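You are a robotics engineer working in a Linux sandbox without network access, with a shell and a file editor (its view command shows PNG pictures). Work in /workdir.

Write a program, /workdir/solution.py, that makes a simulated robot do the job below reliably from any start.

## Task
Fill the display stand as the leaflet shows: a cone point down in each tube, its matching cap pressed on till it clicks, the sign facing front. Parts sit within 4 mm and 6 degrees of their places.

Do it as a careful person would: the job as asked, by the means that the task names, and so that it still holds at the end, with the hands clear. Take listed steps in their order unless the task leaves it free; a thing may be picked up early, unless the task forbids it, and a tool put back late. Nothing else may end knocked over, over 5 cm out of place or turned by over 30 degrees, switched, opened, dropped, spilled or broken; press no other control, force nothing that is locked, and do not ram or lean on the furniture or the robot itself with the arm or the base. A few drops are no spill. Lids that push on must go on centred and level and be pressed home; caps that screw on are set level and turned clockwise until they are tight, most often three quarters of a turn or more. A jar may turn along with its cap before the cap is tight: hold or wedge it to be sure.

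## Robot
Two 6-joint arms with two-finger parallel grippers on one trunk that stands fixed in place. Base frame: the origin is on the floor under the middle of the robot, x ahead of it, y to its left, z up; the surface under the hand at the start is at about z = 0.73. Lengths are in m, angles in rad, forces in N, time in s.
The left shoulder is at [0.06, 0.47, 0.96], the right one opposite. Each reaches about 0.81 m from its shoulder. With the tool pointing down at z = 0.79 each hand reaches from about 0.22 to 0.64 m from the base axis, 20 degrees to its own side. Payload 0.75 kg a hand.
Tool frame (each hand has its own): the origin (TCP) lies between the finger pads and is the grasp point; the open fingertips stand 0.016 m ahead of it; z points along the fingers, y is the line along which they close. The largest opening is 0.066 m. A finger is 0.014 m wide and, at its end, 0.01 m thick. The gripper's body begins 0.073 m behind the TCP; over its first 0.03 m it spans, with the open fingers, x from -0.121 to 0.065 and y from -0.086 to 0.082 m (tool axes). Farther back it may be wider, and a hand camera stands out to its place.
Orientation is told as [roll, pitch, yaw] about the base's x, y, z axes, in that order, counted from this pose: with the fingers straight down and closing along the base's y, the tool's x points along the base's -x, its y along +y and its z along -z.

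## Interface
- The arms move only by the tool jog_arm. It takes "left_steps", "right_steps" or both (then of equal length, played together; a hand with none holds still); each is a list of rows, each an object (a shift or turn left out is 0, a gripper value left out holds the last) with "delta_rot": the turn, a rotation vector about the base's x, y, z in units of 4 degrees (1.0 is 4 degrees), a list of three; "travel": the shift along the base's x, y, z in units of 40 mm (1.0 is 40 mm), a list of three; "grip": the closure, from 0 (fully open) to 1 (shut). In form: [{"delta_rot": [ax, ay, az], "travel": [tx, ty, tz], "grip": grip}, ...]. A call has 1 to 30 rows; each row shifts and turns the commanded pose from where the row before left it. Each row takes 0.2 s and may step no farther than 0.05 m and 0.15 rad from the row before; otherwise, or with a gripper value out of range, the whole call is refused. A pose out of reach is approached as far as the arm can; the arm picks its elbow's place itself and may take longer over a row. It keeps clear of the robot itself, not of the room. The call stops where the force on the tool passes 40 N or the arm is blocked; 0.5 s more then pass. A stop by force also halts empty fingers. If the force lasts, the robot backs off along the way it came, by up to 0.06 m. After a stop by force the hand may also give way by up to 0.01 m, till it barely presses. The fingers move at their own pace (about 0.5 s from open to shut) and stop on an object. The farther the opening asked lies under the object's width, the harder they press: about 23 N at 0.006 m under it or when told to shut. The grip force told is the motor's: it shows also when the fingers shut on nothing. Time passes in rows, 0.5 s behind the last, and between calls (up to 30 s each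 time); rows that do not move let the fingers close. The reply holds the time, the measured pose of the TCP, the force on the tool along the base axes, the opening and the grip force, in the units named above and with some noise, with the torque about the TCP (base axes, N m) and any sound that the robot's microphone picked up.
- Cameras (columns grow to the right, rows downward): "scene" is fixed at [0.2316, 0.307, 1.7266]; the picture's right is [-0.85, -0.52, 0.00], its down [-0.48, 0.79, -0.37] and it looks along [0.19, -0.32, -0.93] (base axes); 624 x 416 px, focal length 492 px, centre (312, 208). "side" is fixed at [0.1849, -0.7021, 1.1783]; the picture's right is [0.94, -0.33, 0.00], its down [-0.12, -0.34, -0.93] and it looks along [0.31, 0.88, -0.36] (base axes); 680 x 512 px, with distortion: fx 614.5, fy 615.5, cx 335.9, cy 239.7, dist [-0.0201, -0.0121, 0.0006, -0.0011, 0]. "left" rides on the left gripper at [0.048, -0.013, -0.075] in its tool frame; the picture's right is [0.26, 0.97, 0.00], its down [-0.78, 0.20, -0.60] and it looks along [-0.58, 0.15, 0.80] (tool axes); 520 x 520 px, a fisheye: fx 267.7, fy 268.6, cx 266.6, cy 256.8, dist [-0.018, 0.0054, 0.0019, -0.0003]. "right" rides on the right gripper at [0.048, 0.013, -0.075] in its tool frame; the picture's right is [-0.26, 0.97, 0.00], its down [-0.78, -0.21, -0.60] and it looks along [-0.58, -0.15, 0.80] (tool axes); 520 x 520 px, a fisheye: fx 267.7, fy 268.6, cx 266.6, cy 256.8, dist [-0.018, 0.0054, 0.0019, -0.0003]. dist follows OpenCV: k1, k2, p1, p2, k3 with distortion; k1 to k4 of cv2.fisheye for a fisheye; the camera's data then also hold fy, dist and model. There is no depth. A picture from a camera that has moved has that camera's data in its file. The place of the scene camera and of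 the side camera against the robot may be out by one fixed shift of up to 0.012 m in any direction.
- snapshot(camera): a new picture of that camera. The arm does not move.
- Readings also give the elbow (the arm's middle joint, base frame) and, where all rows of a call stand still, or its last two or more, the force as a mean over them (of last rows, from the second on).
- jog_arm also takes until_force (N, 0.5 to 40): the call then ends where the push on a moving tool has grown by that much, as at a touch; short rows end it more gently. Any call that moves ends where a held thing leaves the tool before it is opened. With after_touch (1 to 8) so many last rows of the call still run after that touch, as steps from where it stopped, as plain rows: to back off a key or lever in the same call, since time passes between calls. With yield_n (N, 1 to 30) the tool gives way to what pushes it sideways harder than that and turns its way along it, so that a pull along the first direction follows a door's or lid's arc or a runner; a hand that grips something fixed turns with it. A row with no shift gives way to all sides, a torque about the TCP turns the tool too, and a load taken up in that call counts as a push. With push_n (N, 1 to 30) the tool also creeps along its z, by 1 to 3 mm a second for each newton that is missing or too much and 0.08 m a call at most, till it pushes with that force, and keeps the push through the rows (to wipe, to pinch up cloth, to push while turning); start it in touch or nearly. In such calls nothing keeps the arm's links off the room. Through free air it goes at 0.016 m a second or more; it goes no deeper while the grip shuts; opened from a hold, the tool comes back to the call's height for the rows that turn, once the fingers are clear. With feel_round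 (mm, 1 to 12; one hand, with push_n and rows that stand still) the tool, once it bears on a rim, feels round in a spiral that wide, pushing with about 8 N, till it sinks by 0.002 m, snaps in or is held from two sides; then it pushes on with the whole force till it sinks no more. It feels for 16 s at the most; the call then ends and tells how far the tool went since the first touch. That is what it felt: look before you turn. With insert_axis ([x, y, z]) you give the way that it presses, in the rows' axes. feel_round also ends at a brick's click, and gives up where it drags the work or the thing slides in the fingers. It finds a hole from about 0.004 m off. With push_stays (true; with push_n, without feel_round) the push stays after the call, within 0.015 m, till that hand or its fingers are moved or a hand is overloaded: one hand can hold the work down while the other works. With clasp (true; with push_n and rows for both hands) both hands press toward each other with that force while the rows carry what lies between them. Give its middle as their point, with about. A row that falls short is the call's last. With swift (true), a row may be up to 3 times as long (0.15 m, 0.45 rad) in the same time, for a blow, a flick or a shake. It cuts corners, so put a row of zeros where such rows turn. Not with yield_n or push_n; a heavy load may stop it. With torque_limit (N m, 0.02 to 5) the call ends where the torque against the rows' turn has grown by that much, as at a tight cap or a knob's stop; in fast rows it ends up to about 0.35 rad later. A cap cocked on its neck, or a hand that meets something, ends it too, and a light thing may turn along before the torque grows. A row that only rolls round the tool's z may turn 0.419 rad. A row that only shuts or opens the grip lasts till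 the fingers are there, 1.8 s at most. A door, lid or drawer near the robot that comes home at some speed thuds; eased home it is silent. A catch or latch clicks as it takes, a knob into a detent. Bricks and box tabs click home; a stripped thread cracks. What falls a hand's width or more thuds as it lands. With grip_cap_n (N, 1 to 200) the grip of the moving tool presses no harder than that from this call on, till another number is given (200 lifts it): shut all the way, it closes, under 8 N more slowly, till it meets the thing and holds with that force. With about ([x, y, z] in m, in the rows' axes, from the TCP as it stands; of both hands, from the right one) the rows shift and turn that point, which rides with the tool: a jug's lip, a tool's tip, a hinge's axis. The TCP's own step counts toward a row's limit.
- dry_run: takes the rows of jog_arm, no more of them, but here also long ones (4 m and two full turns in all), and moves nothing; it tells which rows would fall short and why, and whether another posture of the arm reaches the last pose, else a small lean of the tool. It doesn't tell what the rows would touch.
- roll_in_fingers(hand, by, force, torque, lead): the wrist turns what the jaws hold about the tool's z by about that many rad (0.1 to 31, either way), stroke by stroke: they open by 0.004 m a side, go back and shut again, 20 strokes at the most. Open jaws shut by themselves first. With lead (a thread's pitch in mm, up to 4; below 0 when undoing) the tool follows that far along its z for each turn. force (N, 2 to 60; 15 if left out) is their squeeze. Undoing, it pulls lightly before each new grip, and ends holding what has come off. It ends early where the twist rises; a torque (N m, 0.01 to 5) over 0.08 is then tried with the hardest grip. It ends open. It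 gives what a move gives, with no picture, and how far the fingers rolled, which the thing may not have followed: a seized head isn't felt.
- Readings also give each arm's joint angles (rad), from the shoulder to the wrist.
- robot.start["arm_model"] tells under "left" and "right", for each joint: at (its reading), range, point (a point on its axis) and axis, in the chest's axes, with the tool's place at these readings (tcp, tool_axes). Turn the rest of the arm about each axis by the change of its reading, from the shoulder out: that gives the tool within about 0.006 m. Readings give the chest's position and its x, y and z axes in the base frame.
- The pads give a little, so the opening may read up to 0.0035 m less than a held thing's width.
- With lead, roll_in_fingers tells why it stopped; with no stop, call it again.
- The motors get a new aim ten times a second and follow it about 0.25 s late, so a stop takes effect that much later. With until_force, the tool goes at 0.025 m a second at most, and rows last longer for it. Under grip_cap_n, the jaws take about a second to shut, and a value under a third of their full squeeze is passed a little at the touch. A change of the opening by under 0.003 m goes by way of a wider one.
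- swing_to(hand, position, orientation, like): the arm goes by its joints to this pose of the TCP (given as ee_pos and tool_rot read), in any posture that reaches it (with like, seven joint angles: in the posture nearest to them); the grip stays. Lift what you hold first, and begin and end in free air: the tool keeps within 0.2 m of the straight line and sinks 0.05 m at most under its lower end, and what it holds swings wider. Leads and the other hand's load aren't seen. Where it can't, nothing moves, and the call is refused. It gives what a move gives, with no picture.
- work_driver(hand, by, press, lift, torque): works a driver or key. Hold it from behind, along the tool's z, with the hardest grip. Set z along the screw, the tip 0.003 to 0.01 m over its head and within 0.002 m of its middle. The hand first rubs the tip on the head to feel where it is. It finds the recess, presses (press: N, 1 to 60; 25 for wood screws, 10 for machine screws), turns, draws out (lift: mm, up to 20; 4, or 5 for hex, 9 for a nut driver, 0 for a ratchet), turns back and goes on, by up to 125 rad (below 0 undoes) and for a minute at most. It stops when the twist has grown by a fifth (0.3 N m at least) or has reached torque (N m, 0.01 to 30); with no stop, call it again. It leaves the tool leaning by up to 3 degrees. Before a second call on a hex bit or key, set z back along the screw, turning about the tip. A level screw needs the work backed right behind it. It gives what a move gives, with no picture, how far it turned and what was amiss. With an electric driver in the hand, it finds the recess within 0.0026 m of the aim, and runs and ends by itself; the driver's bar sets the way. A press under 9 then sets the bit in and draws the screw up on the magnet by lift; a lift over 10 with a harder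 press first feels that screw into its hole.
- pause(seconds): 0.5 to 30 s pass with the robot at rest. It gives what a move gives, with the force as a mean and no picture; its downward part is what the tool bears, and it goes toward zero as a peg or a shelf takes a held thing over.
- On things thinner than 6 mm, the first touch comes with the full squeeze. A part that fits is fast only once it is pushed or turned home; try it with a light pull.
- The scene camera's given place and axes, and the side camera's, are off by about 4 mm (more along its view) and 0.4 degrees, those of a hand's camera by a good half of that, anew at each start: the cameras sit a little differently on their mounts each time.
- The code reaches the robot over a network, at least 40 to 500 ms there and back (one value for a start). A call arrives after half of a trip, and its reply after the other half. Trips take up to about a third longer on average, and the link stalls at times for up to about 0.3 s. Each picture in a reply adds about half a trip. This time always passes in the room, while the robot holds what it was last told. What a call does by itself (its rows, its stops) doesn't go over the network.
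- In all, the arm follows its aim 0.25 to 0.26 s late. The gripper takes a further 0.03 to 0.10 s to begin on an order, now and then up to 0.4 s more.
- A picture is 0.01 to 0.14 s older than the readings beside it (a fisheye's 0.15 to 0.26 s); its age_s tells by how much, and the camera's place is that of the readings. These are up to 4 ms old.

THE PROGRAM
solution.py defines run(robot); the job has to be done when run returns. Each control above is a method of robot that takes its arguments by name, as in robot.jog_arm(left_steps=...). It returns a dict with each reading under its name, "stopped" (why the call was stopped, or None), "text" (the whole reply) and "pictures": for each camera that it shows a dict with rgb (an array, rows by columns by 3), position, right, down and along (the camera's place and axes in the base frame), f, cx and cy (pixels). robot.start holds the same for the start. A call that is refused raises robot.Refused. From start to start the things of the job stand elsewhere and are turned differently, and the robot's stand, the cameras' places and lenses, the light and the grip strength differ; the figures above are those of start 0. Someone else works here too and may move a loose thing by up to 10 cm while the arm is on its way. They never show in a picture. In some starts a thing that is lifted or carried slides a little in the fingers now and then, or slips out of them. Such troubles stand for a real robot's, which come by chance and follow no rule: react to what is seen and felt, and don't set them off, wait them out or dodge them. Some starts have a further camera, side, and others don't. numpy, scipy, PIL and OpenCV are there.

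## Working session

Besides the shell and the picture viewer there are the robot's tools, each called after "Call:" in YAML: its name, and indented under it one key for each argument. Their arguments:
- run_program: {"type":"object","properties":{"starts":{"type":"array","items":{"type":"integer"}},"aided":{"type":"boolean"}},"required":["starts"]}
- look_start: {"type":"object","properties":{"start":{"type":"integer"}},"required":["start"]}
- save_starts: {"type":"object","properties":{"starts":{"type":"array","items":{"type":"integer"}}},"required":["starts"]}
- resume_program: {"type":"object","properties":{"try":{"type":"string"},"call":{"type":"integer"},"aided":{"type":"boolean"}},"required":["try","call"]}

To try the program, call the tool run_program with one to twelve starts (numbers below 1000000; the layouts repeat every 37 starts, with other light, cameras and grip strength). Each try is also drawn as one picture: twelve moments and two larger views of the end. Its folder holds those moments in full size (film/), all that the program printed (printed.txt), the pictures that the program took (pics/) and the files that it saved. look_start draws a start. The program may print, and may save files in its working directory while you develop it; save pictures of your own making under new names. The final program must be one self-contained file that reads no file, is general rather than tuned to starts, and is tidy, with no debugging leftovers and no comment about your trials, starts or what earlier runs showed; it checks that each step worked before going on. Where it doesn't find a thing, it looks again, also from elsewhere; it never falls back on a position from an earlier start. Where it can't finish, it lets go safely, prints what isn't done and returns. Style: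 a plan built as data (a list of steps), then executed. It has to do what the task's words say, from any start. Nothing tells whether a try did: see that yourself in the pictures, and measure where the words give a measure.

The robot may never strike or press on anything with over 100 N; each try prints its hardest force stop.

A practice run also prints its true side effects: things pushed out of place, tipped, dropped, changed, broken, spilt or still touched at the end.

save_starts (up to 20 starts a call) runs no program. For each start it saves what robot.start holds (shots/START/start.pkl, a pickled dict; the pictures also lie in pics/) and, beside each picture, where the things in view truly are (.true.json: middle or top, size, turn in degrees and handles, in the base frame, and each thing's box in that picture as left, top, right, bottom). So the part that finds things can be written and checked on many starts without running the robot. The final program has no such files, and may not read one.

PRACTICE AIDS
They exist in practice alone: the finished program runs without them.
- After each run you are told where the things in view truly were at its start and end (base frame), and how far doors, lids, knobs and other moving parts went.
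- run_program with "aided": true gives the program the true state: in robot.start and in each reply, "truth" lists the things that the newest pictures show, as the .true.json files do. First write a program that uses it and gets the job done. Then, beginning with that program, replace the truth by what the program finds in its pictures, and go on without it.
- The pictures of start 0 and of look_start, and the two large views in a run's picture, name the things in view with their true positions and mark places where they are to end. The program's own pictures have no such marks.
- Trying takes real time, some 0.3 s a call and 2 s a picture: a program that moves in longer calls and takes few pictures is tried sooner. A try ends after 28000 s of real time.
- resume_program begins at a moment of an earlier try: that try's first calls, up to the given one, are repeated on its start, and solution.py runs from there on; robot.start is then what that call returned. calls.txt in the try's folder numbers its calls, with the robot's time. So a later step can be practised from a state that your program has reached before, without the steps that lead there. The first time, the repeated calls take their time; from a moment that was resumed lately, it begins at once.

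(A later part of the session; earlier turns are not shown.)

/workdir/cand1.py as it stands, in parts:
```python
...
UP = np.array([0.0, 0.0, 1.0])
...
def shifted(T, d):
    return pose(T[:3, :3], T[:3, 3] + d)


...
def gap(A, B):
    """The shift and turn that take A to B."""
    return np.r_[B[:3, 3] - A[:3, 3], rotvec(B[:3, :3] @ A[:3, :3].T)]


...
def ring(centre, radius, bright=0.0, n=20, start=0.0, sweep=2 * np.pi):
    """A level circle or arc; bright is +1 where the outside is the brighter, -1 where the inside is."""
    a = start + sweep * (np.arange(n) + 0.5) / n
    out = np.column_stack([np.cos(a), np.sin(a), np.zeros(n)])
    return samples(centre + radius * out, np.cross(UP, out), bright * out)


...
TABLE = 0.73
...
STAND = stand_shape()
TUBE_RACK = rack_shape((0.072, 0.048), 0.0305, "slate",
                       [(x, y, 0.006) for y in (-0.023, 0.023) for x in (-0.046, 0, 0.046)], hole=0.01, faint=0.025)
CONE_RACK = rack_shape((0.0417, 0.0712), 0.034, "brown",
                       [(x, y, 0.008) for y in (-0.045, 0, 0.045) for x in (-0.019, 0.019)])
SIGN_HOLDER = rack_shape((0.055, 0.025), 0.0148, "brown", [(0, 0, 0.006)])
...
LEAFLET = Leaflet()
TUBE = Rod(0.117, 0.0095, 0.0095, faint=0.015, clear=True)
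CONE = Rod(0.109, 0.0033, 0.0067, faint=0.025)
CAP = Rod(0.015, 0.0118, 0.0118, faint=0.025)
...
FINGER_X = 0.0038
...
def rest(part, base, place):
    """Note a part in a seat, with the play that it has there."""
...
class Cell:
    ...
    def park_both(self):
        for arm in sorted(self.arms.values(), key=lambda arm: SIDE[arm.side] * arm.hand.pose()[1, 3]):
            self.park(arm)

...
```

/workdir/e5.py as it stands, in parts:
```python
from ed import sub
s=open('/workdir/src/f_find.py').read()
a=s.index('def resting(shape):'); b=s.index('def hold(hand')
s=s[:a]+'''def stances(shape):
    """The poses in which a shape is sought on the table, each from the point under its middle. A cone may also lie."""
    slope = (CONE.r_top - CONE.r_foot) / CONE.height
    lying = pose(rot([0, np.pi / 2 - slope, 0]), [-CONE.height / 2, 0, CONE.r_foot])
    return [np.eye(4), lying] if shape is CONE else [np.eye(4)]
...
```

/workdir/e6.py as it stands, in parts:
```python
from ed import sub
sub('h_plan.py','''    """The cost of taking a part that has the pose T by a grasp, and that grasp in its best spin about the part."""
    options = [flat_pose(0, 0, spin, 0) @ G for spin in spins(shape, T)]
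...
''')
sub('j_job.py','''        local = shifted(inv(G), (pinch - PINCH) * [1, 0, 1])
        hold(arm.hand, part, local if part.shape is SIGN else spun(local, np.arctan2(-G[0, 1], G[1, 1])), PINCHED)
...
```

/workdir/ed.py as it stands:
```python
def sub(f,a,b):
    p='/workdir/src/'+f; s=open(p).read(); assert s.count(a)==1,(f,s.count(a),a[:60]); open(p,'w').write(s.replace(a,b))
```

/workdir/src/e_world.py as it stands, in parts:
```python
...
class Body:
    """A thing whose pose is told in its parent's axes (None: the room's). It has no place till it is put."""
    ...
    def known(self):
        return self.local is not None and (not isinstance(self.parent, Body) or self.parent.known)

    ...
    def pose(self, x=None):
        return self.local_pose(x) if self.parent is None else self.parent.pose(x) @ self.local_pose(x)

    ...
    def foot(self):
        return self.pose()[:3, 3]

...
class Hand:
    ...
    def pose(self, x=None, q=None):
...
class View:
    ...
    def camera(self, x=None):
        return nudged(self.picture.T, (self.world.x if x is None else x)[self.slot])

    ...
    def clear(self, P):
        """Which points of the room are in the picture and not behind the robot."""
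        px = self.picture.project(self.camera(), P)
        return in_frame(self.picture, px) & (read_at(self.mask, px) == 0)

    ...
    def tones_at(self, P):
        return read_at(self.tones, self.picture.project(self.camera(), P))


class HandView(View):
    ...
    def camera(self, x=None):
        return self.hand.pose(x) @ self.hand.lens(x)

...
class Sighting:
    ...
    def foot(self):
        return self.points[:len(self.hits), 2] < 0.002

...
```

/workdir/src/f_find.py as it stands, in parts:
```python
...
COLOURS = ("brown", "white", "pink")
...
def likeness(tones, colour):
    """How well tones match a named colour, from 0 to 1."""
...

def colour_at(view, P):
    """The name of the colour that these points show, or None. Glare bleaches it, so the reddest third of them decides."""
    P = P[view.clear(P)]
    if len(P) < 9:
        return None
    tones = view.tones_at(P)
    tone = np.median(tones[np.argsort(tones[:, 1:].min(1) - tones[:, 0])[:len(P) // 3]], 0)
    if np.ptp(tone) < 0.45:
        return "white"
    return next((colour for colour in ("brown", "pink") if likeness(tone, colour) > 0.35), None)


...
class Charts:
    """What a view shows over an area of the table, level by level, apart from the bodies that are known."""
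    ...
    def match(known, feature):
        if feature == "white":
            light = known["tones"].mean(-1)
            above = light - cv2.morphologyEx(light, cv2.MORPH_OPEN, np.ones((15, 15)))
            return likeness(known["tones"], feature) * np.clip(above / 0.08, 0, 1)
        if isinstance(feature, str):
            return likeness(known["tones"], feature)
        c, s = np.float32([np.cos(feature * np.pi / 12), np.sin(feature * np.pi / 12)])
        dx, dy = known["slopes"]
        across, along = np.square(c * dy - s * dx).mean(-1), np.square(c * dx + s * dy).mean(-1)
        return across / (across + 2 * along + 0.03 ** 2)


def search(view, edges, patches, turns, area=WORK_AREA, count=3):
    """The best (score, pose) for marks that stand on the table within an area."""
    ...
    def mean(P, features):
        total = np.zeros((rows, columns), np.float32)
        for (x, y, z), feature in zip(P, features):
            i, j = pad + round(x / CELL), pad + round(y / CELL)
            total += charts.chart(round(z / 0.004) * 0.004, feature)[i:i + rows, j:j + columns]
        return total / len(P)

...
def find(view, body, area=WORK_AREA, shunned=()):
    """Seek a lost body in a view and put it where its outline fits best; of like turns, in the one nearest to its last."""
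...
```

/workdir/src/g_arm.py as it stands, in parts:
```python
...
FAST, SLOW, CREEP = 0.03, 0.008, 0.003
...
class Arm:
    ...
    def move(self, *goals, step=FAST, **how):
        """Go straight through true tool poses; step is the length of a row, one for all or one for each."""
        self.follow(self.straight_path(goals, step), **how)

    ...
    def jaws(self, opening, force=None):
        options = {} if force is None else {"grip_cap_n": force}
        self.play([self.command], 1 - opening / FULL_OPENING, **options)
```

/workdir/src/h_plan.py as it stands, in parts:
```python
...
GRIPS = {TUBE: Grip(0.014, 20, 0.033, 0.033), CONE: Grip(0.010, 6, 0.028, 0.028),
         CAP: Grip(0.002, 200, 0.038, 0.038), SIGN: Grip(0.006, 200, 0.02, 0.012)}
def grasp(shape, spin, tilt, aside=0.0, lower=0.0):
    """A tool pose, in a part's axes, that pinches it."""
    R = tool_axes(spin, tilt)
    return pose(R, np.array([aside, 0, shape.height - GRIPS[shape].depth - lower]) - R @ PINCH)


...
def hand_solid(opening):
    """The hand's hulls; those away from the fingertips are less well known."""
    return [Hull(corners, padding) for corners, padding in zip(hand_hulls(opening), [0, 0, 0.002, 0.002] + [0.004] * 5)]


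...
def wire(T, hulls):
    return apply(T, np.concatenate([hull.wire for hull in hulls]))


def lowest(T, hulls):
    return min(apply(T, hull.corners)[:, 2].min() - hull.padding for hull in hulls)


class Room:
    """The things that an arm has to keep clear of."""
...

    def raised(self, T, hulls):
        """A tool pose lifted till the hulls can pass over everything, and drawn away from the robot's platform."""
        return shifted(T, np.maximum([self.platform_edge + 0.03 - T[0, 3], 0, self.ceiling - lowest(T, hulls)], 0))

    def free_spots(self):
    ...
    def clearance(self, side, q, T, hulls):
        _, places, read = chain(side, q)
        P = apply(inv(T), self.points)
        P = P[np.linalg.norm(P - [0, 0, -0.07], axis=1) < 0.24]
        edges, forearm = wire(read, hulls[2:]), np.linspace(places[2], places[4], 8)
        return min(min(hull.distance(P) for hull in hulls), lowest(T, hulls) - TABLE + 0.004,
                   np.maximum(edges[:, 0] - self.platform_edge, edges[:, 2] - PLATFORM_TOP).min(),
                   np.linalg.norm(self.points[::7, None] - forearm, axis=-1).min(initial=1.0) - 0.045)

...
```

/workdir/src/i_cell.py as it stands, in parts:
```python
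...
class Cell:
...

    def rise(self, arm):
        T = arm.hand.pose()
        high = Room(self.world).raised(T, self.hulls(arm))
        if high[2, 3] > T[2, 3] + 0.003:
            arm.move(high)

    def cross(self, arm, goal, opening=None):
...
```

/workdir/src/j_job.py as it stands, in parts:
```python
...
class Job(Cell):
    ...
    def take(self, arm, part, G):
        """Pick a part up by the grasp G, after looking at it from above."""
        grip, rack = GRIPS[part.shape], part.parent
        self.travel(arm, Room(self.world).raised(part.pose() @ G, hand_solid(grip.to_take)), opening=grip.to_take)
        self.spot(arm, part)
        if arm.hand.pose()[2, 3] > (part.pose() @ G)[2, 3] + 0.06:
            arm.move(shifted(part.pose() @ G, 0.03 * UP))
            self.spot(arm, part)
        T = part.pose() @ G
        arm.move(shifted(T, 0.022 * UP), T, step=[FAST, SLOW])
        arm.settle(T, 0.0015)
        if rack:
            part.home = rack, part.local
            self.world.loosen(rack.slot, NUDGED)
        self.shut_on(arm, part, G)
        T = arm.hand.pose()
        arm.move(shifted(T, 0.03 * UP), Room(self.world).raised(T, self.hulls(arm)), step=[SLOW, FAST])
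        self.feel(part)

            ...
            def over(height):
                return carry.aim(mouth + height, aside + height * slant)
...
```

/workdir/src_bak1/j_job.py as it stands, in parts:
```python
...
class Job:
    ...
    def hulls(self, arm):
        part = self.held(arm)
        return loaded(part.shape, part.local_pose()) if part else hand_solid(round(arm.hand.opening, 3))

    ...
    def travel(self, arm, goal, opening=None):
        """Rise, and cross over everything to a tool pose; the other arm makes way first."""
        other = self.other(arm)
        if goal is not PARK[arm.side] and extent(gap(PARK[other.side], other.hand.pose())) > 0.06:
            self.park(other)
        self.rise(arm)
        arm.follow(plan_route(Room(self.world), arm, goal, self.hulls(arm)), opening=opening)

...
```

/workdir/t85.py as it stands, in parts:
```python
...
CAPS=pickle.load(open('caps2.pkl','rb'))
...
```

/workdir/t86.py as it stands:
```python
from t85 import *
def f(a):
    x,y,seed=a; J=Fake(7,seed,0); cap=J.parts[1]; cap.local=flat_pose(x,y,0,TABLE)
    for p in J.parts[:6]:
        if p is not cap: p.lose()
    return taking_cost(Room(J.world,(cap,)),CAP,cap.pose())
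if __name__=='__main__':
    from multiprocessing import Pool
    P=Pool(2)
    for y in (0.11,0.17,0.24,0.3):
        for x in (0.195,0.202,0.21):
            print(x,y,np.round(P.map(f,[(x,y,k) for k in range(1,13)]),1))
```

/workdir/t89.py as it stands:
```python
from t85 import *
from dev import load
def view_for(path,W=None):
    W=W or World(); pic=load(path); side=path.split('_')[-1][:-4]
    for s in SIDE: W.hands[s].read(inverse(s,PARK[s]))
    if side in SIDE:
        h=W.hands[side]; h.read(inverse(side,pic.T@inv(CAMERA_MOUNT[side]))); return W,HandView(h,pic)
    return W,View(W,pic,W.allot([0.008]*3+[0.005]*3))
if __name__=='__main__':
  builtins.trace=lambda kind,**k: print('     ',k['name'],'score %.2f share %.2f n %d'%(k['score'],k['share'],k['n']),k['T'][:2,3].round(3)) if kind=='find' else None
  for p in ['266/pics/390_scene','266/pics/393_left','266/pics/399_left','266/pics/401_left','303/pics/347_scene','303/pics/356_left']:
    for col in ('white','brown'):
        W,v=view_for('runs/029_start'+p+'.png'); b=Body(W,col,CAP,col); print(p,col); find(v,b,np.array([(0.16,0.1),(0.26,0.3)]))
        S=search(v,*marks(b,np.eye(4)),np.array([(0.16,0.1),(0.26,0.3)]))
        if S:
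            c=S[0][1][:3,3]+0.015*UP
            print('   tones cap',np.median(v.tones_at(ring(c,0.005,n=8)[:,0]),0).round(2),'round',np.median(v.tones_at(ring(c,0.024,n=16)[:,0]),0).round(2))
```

```bash
cd /workdir; export OMP_NUM_THREADS=1 OPENBLAS_NUM_THREADS=1; cat m2.txt; cat > t90.py <<'E'
from t89 import *
def one(path):
    s=int(path.split('start')[1].split('/')[0])%37; out=[]
    W,v=view_for(path)
    for col,p in CAPS[s][0]:
        if not v.clear(ring(np.r_[p,TABLE],0.04,n=8)[:,0]).all(): continue
        if np.linalg.norm(v.camera()[:3,3]-np.r_[p,TABLE])>(1.3 if v.is_fixed else 0.5): continue
        S=search(v,ring(CAP.height*UP,CAP.r_top,n=24),[],[0.0],np.array([p-0.02,p+0.02]),1)
        if S and S[0][0]>0.6:
            c=S[0][1][:3,3]+CAP.height*UP
            P=np.concatenate([ring(c,r,n=8)[:,0] for r in (0.003,0.006)])
            out.append((path,col,p,S[0][0],np.median(v.tones_at(P),0),np.median(v.tones_at(ring(c,0.024,n=16)[:,0]),0),colour_at(v,P)))
    return out
if __name__=='__main__':
    from multiprocessing import Pool
    F=[]
    for d in sorted(glob.glob('runs/02[012679]_start*')):
        if int(d.split('start')[1])%37 in (10,18,34): continue
        f=sorted(glob.glob(d+'/pics/*.png')); F+=[x for x in f[:14] if not os.path.basename(x).startswith('000')]
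    R=[x for o in Pool(2).map(one,F,8) for x in o]; pickle.dump(R,open('t90.pkl','wb')); print(len(F),len(R))
    for cam in ('scene','side','left'):
      for col in COLOURS:
        X=[r for r in R if r[1]==col and cam in r[0]]
        if not X: continue
        t=np.array([r[4] for r in X]); b=np.array([r[5] for r in X]); ch=np.hypot(t[:,0]-(t[:,1]+t[:,2])/2,.866*(t[:,1]-t[:,2]))
        q=[0,1,5,50,95,99,100]
        print(cam,col,len(X),'chroma',np.percentile(ch,q).round(2),'above',np.percentile((t-b).mean(1),[0,1,5,50]).round(2),'colour_at wrong',sum(r[6]!=col for r in X))
E
time python t90.py
```

```text
310 396
scene brown 40 chroma [0.18 0.2  0.26 0.65 0.8  0.81 0.81] above [-0.67 -0.63 -0.54 -0.45] colour_at wrong 5
scene white 39 chroma [0.   0.   0.01 0.02 0.06 0.08 0.08] above [0.26 0.28 0.37 0.45] colour_at wrong 0
scene pink 36 chroma [0.04 0.16 0.4  0.56 0.6  0.61 0.61] above [0.05 0.05 0.07 0.12] colour_at wrong 1
side brown 1 chroma [0.31 0.31 0.31 0.31 0.31 0.31 0.31] above [-0.86 -0.86 -0.86 -0.86] colour_at wrong 1
side white 1 chroma [0.03 0.03 0.03 0.03 0.03 0.03 0.03] above [0.29 0.29 0.29 0.29] colour_at wrong 0
side pink 1 chroma [0.53 0.53 0.53 0.53 0.53 0.53 0.53] above [-0.42 -0.42 -0.42 -0.42] colour_at wrong 0
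left brown 58 chroma [0.32 0.44 0.54 0.7  0.79 0.82 0.82] above [-1.52 -1.5  -0.56 -0.5 ] colour_at wrong 1
left white 9 chroma [0.01 0.01 0.01 0.02 0.06 0.07 0.07] above [0.37 0.37 0.38 0.41] colour_at wrong 0
left pink 33 chroma [0.3  0.3  0.35 0.53 0.62 0.69 0.71] above [-0.48 -0.46 -0.16  0.1 ] colour_at wrong 7
real	0m16.736s
user	0m14.193s
sys	0m1.283s
```

```bash
cd /workdir; export OMP_NUM_THREADS=1 OPENBLAS_NUM_THREADS=1; cat > t91.py <<'E'
from t89 import *
import f_find
OLD=Charts.match
def NEW(known,feature):
    tones=known['tones']
    if feature in COLOURS:
        above = tones - cv2.morphologyEx(tones, cv2.MORPH_OPEN, np.ones((15, 15)))
        white = likeness(above, "white") * np.clip(above.mean(-1) / 0.08, 0, 1) * (np.ptp(tones, axis=-1) < 0.3)
        return white if feature == "white" else (1 - white) * likeness(tones, feature)
    return OLD(known,feature)
def one(path):
    s=int(path.split('start')[1].split('/')[0])%37; res=[]
    for m in (OLD,NEW):
        Charts.match=staticmethod(m); W,v=view_for(path); R=[]
        builtins.trace=lambda kind,**k: R.append(k) if kind=='find' else None
        blocks=[find(v,Body(W,'b',sh)) for sh in (STAND,CONE_RACK,TUBE_RACK,LEAFLET,SIGN_HOLDER)]
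        for b,sh in zip(W.things[1:3],(CONE,TUBE)):
            for seat in b.shape.seats if b.known else (): rest(Body(W,'p',sh),b,pose(None,seat))
        out=[]
        for col in COLOURS*3:
            b=Body(W,col,CAP,col); R.clear(); ok=find(v,b); r=max([k['score']*k['share']*(k['share']>(.7 if v.is_fixed else .6)) for k in R],default=0)
            good=ok and any(c==col and np.linalg.norm(p-b.foot[:2])<0.035 for c,p in CAPS[s][0])
            out.append((col,ok,good,round(r,2),b.foot[:2].round(2) if ok else None))
        res.append((blocks,out))
    return path,res
if __name__=='__main__':
    from multiprocessing import Pool
    F=[]
    for d in sorted(glob.glob('runs/02[012679]_start*')):
        F+=[x for x in sorted(glob.glob(d+'/pics/*scene.png')) if 0<int(os.path.basename(x)[:3])<12][:1]
    F+=['runs/029_start'+p+'.png' for p in ['266/pics/399_left','266/pics/401_left','303/pics/356_left','303/pics/358_left']]
    R=Pool(2).map(one,F,2)
    for k in (0,1):
        O=[o for _,r in R for o in r[k][1]]
        print('blocks',sum(sum(r[k][0]) for _,r in R),'good',sum(o[2] for o in O),'false',sum(o[1] and not o[2] for o in O),'of',6*len(R))
        for c in COLOURS: print('  ',c,'good ratings',np.percentile([o[3] for o in O if o[0]==c and o[2]],[0,5,50]),'third',np.percentile([o[3] for _,r in R for o in r[k][1][6:] if o[0]==c],[50,95,100]))
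    for p,r in R:
        if [o[1:3] for o in r[0][1]]!=[o[1:3] for o in r[1][1]] or any(o[1] and not o[2] for o in r[1][1]):
            print(p[5:],[(a[0],a[3],b[3],b[2],b[4]) for a,b in zip(r[0][1],r[1][1]) if a[1:3]!=b[1:3] or (b[1] and not b[2])])
E
time python t91.py 2>&1 | sed 's/np.float64//g; s/np.True_/T/g; s/array//g' | cut -c1-260
```

```text
Still running in the background as job /tmp/bash_jobs.1000/884d42d0e17e (pid 4115).
```

```bash
cat /tmp/bash_jobs.1000/884d42d0e17e/stdout /tmp/bash_jobs.1000/884d42d0e17e/stderr; cat /workdir/m2.txt
```

```text
blocks 195 good 199 false 18 of 240
   brown good ratings [0.47   0.5775 0.78  ] third [0.28  0.411 0.45 ]
   white good ratings [0.46  0.633 0.79 ] third [0.305 0.411 0.46 ]
   pink good ratings [0.54  0.623 0.715] third [0.145 0.201 0.23 ]
blocks 195 good 202 false 16 of 240
   brown good ratings [0.47   0.5905 0.78  ] third [0.27   0.4305 0.45  ]
   white good ratings [0.51   0.6345 0.78  ] third [0.315  0.4005 0.43  ]
   pink good ratings [0.54  0.623 0.715] third [0.14   0.1905 0.22  ]
026_start203/pics/004_scene.png [('brown', (0.83), (0.83), False, ([0.43, 0.05])), ('pink', (0.75), (0.76), False, ([0.35, 0.27]))]
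026_start207/pics/004_scene.png [('white', (0.65), (0.58), False, ([0.28, 0.17]))]
027_start214/pics/004_scene.png [('white', (0.46), (0.37), False, None)]
027_start215/pics/004_scene.png [('pink', (0.69), (0.69), False, ([0.3 , 0.17]))]
027_start216/pics/004_scene.png [('brown', (0.74), (0.74), False, ([0.37, 0.15])), ('white', (0.67), (0.71), False, ([0.32, 0.17])), ('pink', (0.55), (0.55), False, ([0.3, 0.1]))]
027_start218/pics/004_scene.png [('white', (0.71), (0.68), False, ([0.28, 0.33])), ('white', (0.67), (0.69), True, ([0.36, 0.38]))]
027_start219/pics/004_scene.png [('pink', (0.77), (0.77), False, ([0.33, 0.28]))]
027_start240/pics/004_scene.png [('brown', (0.82), (0.82), False, ([0.45, 0.05])), ('pink', (0.77), (0.77), False, ([0.37, 0.26]))]
027_start277/pics/004_scene.png [('brown', (0.81), (0.81), False, ([0.44, 0.06])), ('pink', (0.64), (0.64), False, ([0.36, 0.27]))]
027_start314/pics/004_scene.png [('brown', (0.83), (0.83), False, ([0.45, 0.06])), ('pink', (0.74), (0.74), False, ([0.37, 0.27]))]
029_start222/pics/004_scene.png [('brown', (0.53), (0.44), False, None)]
029_start227/pics/004_scene.png [('pink', (0.71), (0.71), False, ([0.26, 0.23]))]
029_start303/pics/004_scene.png [('white', (0.34), (0.52), True, ([0.2 , 0.25]))]
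029_start266/pics/399_left.png [('white', (0.33), (0.64), True, ([0.18, 0.25]))]
029_start303/pics/356_left.png [('brown', (0.45), (0.58), True, ([0.19, 0.17])), ('white', (0.0), (0.67), True, ([0.18, 0.25]))]

real	16m8.289s
user	15m34.780s
sys	0m12.046s
((15, 5, 10), 'put a brown cone in tube 1: no cone can be brought to its place', '', 'cone rack [ 0.55 -0.13]->[ 0.63 -0.07]', 18)
```

```bash
cd /workdir; python - <<'E'
from ed import sub
sub('f_find.py','''        if feature == "white":
            light = known["tones"].mean(-1)
            above = light - cv2.morphologyEx(light, cv2.MORPH_OPEN, np.ones((15, 15)))
            return likeness(known["tones"], feature) * np.clip(above / 0.08, 0, 1)
        if isinstance(feature, str):
            return likeness(known["tones"], feature)
''','''        tones = known["tones"]
        if feature in COLOURS:
            white = whiteness(tones)
            return white if feature == "white" else (1 - white) * likeness(tones, feature)
        if isinstance(feature, str):
            return likeness(tones, feature)
''')
sub('f_find.py','''def colour_at(view, P):''','''def whiteness(tones):
    """How white the small things in a chart are. Shadows are dark and tinted, so each is judged against its ground."""
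    above = tones - cv2.morphologyEx(tones, cv2.MORPH_OPEN, np.ones((15, 15)))
    return likeness(above, "white") * np.clip(above.mean(-1) / 0.08, 0, 1) * (np.ptp(tones, axis=-1) < 0.3)


def colour_at(view, P):''')
E
cat > solution.py <<'E'
import sys; sys.path.insert(0,'/workdir'); sys.path.insert(0,'/workdir/src')
import builtins,pickle,re; builtins.trace=lambda *a,**k:None
from j_job import *
def run(robot):
    job=Job(robot); arm=job.arms['left']; job.park_both(); out=[]
    def row(A,B):
        w=gap(A,B); return {"travel":(w[:3]/0.04).tolist(),"delta_rot":(np.degrees(w[3:])/4).tolist()}
    for op in (0.038,0.066):
      arm.jaws(op)
      for h,tilt in ((-180,15),(-180,20),(-180,25),(-180,30),(-180,40),(-168,25),(0,-20),(0,-30),(0,-40),(0,0),(-90,0))[::1 if op<0.05 else 4]:
        L=[]
        for dz in np.arange(0,0.151,0.01):
            T=pose(None,[0.30,0.24,TABLE+dz])@grasp(CAP,np.radians(h),np.radians(tilt)); E=shifted(T,[-0.16,0,0]); A=shifted(T,(0.2-dz)*UP)
            r=robot.dry_run(left_steps=[row(arm.command,A),row(A,T),row(T,E)])
            m=re.search(r"row 3: the arm would meet the robot's body; short by ([\d.]+) m",r['text'])
            L.append(0.14+float(m.group(1)) if m else np.nan)
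        out.append((op,h,tilt,L)); print(op,h,tilt,' '.join('%3.0f'%(1000*v) for v in L))
    pickle.dump(out,open('dry.pkl','wb'))
E
```

```text
(no output)
```

Call:
run_program:
  starts: [7]

```text
start 7: the program ran to its end; ended at 46 s after 228 calls; force stops 0; side effects: none; picture: runs/030_start7/film.png
truly, at the start (base frame, m): display stand middle [0.362, 0.084, 0.758], turned -80.0 degrees; clear tube middle [0.432, 0.334, 0.795], turned -82.0 degrees; brown cone middle [0.366, -0.127, 0.792], turned -93.0 degrees; clear tube middle [0.438, 0.289, 0.795], turned -82.0 degrees; white cone middle [0.276, -0.121, 0.792], turned -93.0 degrees; clear tube middle [0.445, 0.243, 0.795], turned -82.0 degrees; pink cone middle [0.321, -0.124, 0.792], turned -93.0 degrees; clear tube middle [0.477, 0.341, 0.795], turned -82.0 degrees; brown cone middle [0.364, -0.165, 0.792], turned -93.0 degrees; clear tube middle [0.484, 0.295, 0.795], turned -82.0 degrees; white cone middle [0.274, -0.159, 0.792], turned -93.0 degrees; clear tube middle [0.49, 0.25, 0.795], turned -82.0 degrees; pink cone middle [0.319, -0.162, 0.792], turned -93.0 degrees; sign middle [0.372, -0.294, 0.757], turned -113.0 degrees; brown cap middle [0.202, 0.17, 0.738], turned -70.0 degrees; white cap middle [0.342, 0.37, 0.738], turned -105.0 degrees
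truly, at the end (base frame, m): display stand middle [0.362, 0.084, 0.758], turned -80.0 degrees; clear tube middle [0.432, 0.334, 0.795], turned -82.0 degrees; brown cone middle [0.366, -0.127, 0.792], turned -93.0 degrees; clear tube middle [0.438, 0.289, 0.795], turned -82.0 degrees; white cone middle [0.276, -0.121, 0.792], turned -93.0 degrees; clear tube middle [0.445, 0.243, 0.795], turned -82.0 degrees; pink cone middle [0.321, -0.124, 0.792], turned -93.0 degrees; clear tube middle [0.477, 0.341, 0.795], turned -82.0 degrees; brown cone middle [0.364, -0.165, 0.792], turned -93.0 degrees; clear tube middle [0.484, 0.295, 0.795], turned -82.0 degrees; white cone middle [0.274, -0.159, 0.792], turned -93.0 degrees; clear tube middle [0.49, 0.25, 0.795], turned -82.0 degrees; pink cone middle [0.319, -0.162, 0.792], turned -93.0 degrees; sign middle [0.372, -0.294, 0.757], turned -113.0 degrees; brown cap middle [0.202, 0.17, 0.738], turned -70.0 degrees; white cap middle [0.342, 0.37, 0.738], turned -105.0 degrees
0.038 -180 15 nan nan nan nan nan nan nan nan nan nan nan nan nan nan nan nan
0.038 -180 20 nan nan nan nan nan nan nan nan nan nan nan nan nan nan nan nan
0.038 -180 25 nan nan nan nan nan nan nan nan nan nan nan nan nan nan nan nan
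0.038 -180 30 nan nan nan nan nan nan nan nan nan nan nan nan nan nan nan nan
0.038 -180 40 nan nan nan nan nan nan nan nan nan nan nan nan nan nan nan nan
0.038 -168 25 195 195 195 195 196 196 196 196 196 196 189 nan nan nan nan nan
0.038 0 -20 200 181 181 181 185 185 185 185 185 185 184 nan nan nan nan nan
0.038 0 -30 183 173 177 183 185 185 185 185 185 185 185 nan nan nan nan nan
0.038 0 -40 168 168 175 183 186 186 186 186 186 186 184 nan nan nan nan nan
0.038 0 0 239 234 201 201 200 189 189 182 182 182 183 nan nan nan nan nan
0.038 -90 0 260 253 240 223 223 221 221 212 207 206 207 nan nan nan nan nan
0.066 -180 15 nan nan nan nan nan nan nan nan nan nan nan nan nan nan nan nan
0.066 -180 40 nan nan nan nan nan nan nan nan nan nan nan nan nan nan nan nan
0.066 0 -40 168 168 175 183 186 186 186 186 186 186 184 nan nan nan nan nan
```

```bash
cd /workdir; python - <<'E'
from ed import sub
sub('h_plan.py','''    def raised(self, T, hulls):
        """A tool pose lifted till the hulls can pass over everything, and drawn away from the robot's platform."""
        return shifted(T, np.maximum([self.platform_edge + 0.03 - T[0, 3], 0, self.ceiling - lowest(T, hulls)], 0))
''','''    def over(self, T, height):
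        """A tool pose lifted, on a slant where the robot's platform overhangs."""
        return shifted(T, [np.clip(self.platform_edge + 0.045 - T[0, 3], 0, height), 0, height])

    def raised(self, T, hulls):
        """A tool pose lifted till the hulls can pass over everything."""
        return self.over(T, max(self.ceiling - lowest(T, hulls), 0))
''')
sub('h_plan.py','''        edges, forearm = wire(read, hulls[2:]), np.linspace(places[2], places[4], 8)
''','''        edges, forearm = wire(read @ pose(None, [-FINGER_X, 0, 0]), hulls[2:]), np.linspace(places[2], places[4], 8)
''')
sub('j_job.py','''        grip, rack = GRIPS[part.shape], part.parent
        self.travel(arm, Room(self.world).raised(part.pose() @ G, hand_solid(grip.to_take)), opening=grip.to_take)
''','''        grip, rack, room = GRIPS[part.shape], part.parent, Room(self.world)
        self.travel(arm, room.raised(part.pose() @ G, hand_solid(grip.to_take)), opening=grip.to_take)
''')
sub('j_job.py','''            arm.move(shifted(part.pose() @ G, 0.03 * UP))
''','''            arm.move(room.over(part.pose() @ G, 0.03))
''')
sub('j_job.py','''        arm.move(shifted(T, 0.022 * UP), T, step=[FAST, SLOW])
''','''        arm.move(room.over(T, 0.022), T, step=[FAST, SLOW])
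''')
sub('j_job.py','''        arm.move(shifted(T, 0.03 * UP), Room(self.world).raised(T, self.hulls(arm)), step=[SLOW, FAST])
''','''        arm.move(room.over(T, 0.03), Room(self.world).raised(T, self.hulls(arm)), step=[SLOW, FAST])
''')
E
grep -n "raised(" src/*.py | cut -c1-150; cat m2.txt; cat devsol.py
```

```text
src/h_plan.py:123:    def raised(self, T, hulls):
src/h_plan.py:153:            cost = max(costs[k], posture_cost(hand, self.raised(poses[k], load), margin))
src/h_plan.py:323:        T = room.raised(pose(R, point - R @ [0, 0, far]), hulls)
src/i_cell.py:52:        high = Room(self.world).raised(T, self.hulls(arm))
src/j_job.py:116:        self.travel(arm, room.raised(part.pose() @ G, hand_solid(grip.to_take)), opening=grip.to_take)
src/j_job.py:129:        arm.move(room.over(T, 0.03), Room(self.world).raised(T, self.hulls(arm)), step=[SLOW, FAST])
src/j_job.py:194:        self.travel(arm, room.raised(place @ inv(part.local_pose()), self.hulls(arm)))
src/j_job.py:211:            self.travel(arm, room.raised(carry.aim(), self.hulls(arm)))
src/j_job.py:321:        self.travel(arm, room.raised(tool(0, astride, 0), self.hulls(arm)), opening=GRIPS[SIGN].to_let_go + 0.003)
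((15, 5, 10), 'put a brown cone in tube 1: no cone can be brought to its place', '', 'cone rack [ 0.55 -0.13]->[ 0.63 -0.07]', 18)
import os; os.environ['OMP_NUM_THREADS']=os.environ['OPENBLAS_NUM_THREADS']='1'
import sys; sys.path.insert(0,'/workdir/src')
import tracer,cv2; cv2.setNumThreads(1)
from j_job import *
```

```bash
cd /workdir; export OMP_NUM_THREADS=1 OPENBLAS_NUM_THREADS=1; python - <<'E'
from ed import sub
sub('i_cell.py','''    def rise(self, arm):
        T = arm.hand.pose()
        high = Room(self.world).raised(T, self.hulls(arm))
        if high[2, 3] > T[2, 3] + 0.003:
            arm.move(high)
''','''    def rise(self, arm, first_step=FAST):
        room, T = Room(self.world), arm.hand.pose()
        high = room.raised(T, self.hulls(arm))
        if high[2, 3] > T[2, 3] + 0.06:
            arm.move(room.over(T, 0.03), high, step=[first_step, FAST])
        elif high[2, 3] > T[2, 3] + 0.003:
            arm.move(high)
''')
sub('j_job.py','''        T = arm.hand.pose()
        arm.move(room.over(T, 0.03), Room(self.world).raised(T, self.hulls(arm)), step=[SLOW, FAST])
''','''        self.rise(arm, first_step=SLOW)
''')
E
python t86.py; cat m2.txt; ps aux | grep t85 | head -5; cp devsol.py solution.py
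```

```text
0.195 0.11 [4.7 2.5 2.4 2.1 2.5 2.5 2.5 3.4 2.9 2.1 3.  1.8]
0.202 0.11 [3.2 2.4 1.8 1.7 1.8 2.1 2.5 2.9 2.5 2.1 2.5 1.4]
0.21 0.11 [2.4 2.1 1.4 1.6 1.5 1.7 2.1 2.4 2.1 1.7 1.8 1.3]
0.195 0.17 [4.1 2.6 2.6 2.2 2.2 2.5 2.6 3.  2.9 2.2 3.  1.8]
0.202 0.17 [3.5 2.3 1.8 1.8 1.8 2.1 2.6 2.8 2.5 2.2 2.6 1.5]
0.21 0.17 [2.5 2.1 1.5 1.8 1.5 1.8 2.1 2.5 2.1 1.8 1.8 1.2]
0.195 0.24 [3.6 2.6 2.7 2.2 2.2 2.9 2.6 3.  2.7 2.2 3.1 1.9]
0.202 0.24 [3.1 2.3 1.9 1.9 1.8 2.2 2.2 3.  2.6 2.2 2.6 1.6]
0.21 0.24 [2.5 2.2 1.6 1.8 1.5 1.9 2.2 2.6 2.2 1.9 2.1 1.3]
0.195 0.3 [4.8 2.7 3.8 2.3 1.9 3.1 2.5 3.1 2.7 2.3 4.4 2. ]
0.202 0.3 [3.7 2.3 3.3 2.  1.6 2.3 2.3 2.6 2.4 2.3 3.8 1.7]
0.21 0.3 [2.4 1.9 1.7 1.9 1.4 1.9 1.9 2.3 2.3 1.9 2.3 1.4]
((15, 5, 10), 'put a brown cone in tube 1: no cone can be brought to its place', '', 'cone rack [ 0.55 -0.13]->[ 0.63 -0.07]', 18)
agent     4343  0.0  0.0   4320  2660 ?        S    19:35   0:00 grep t85
```

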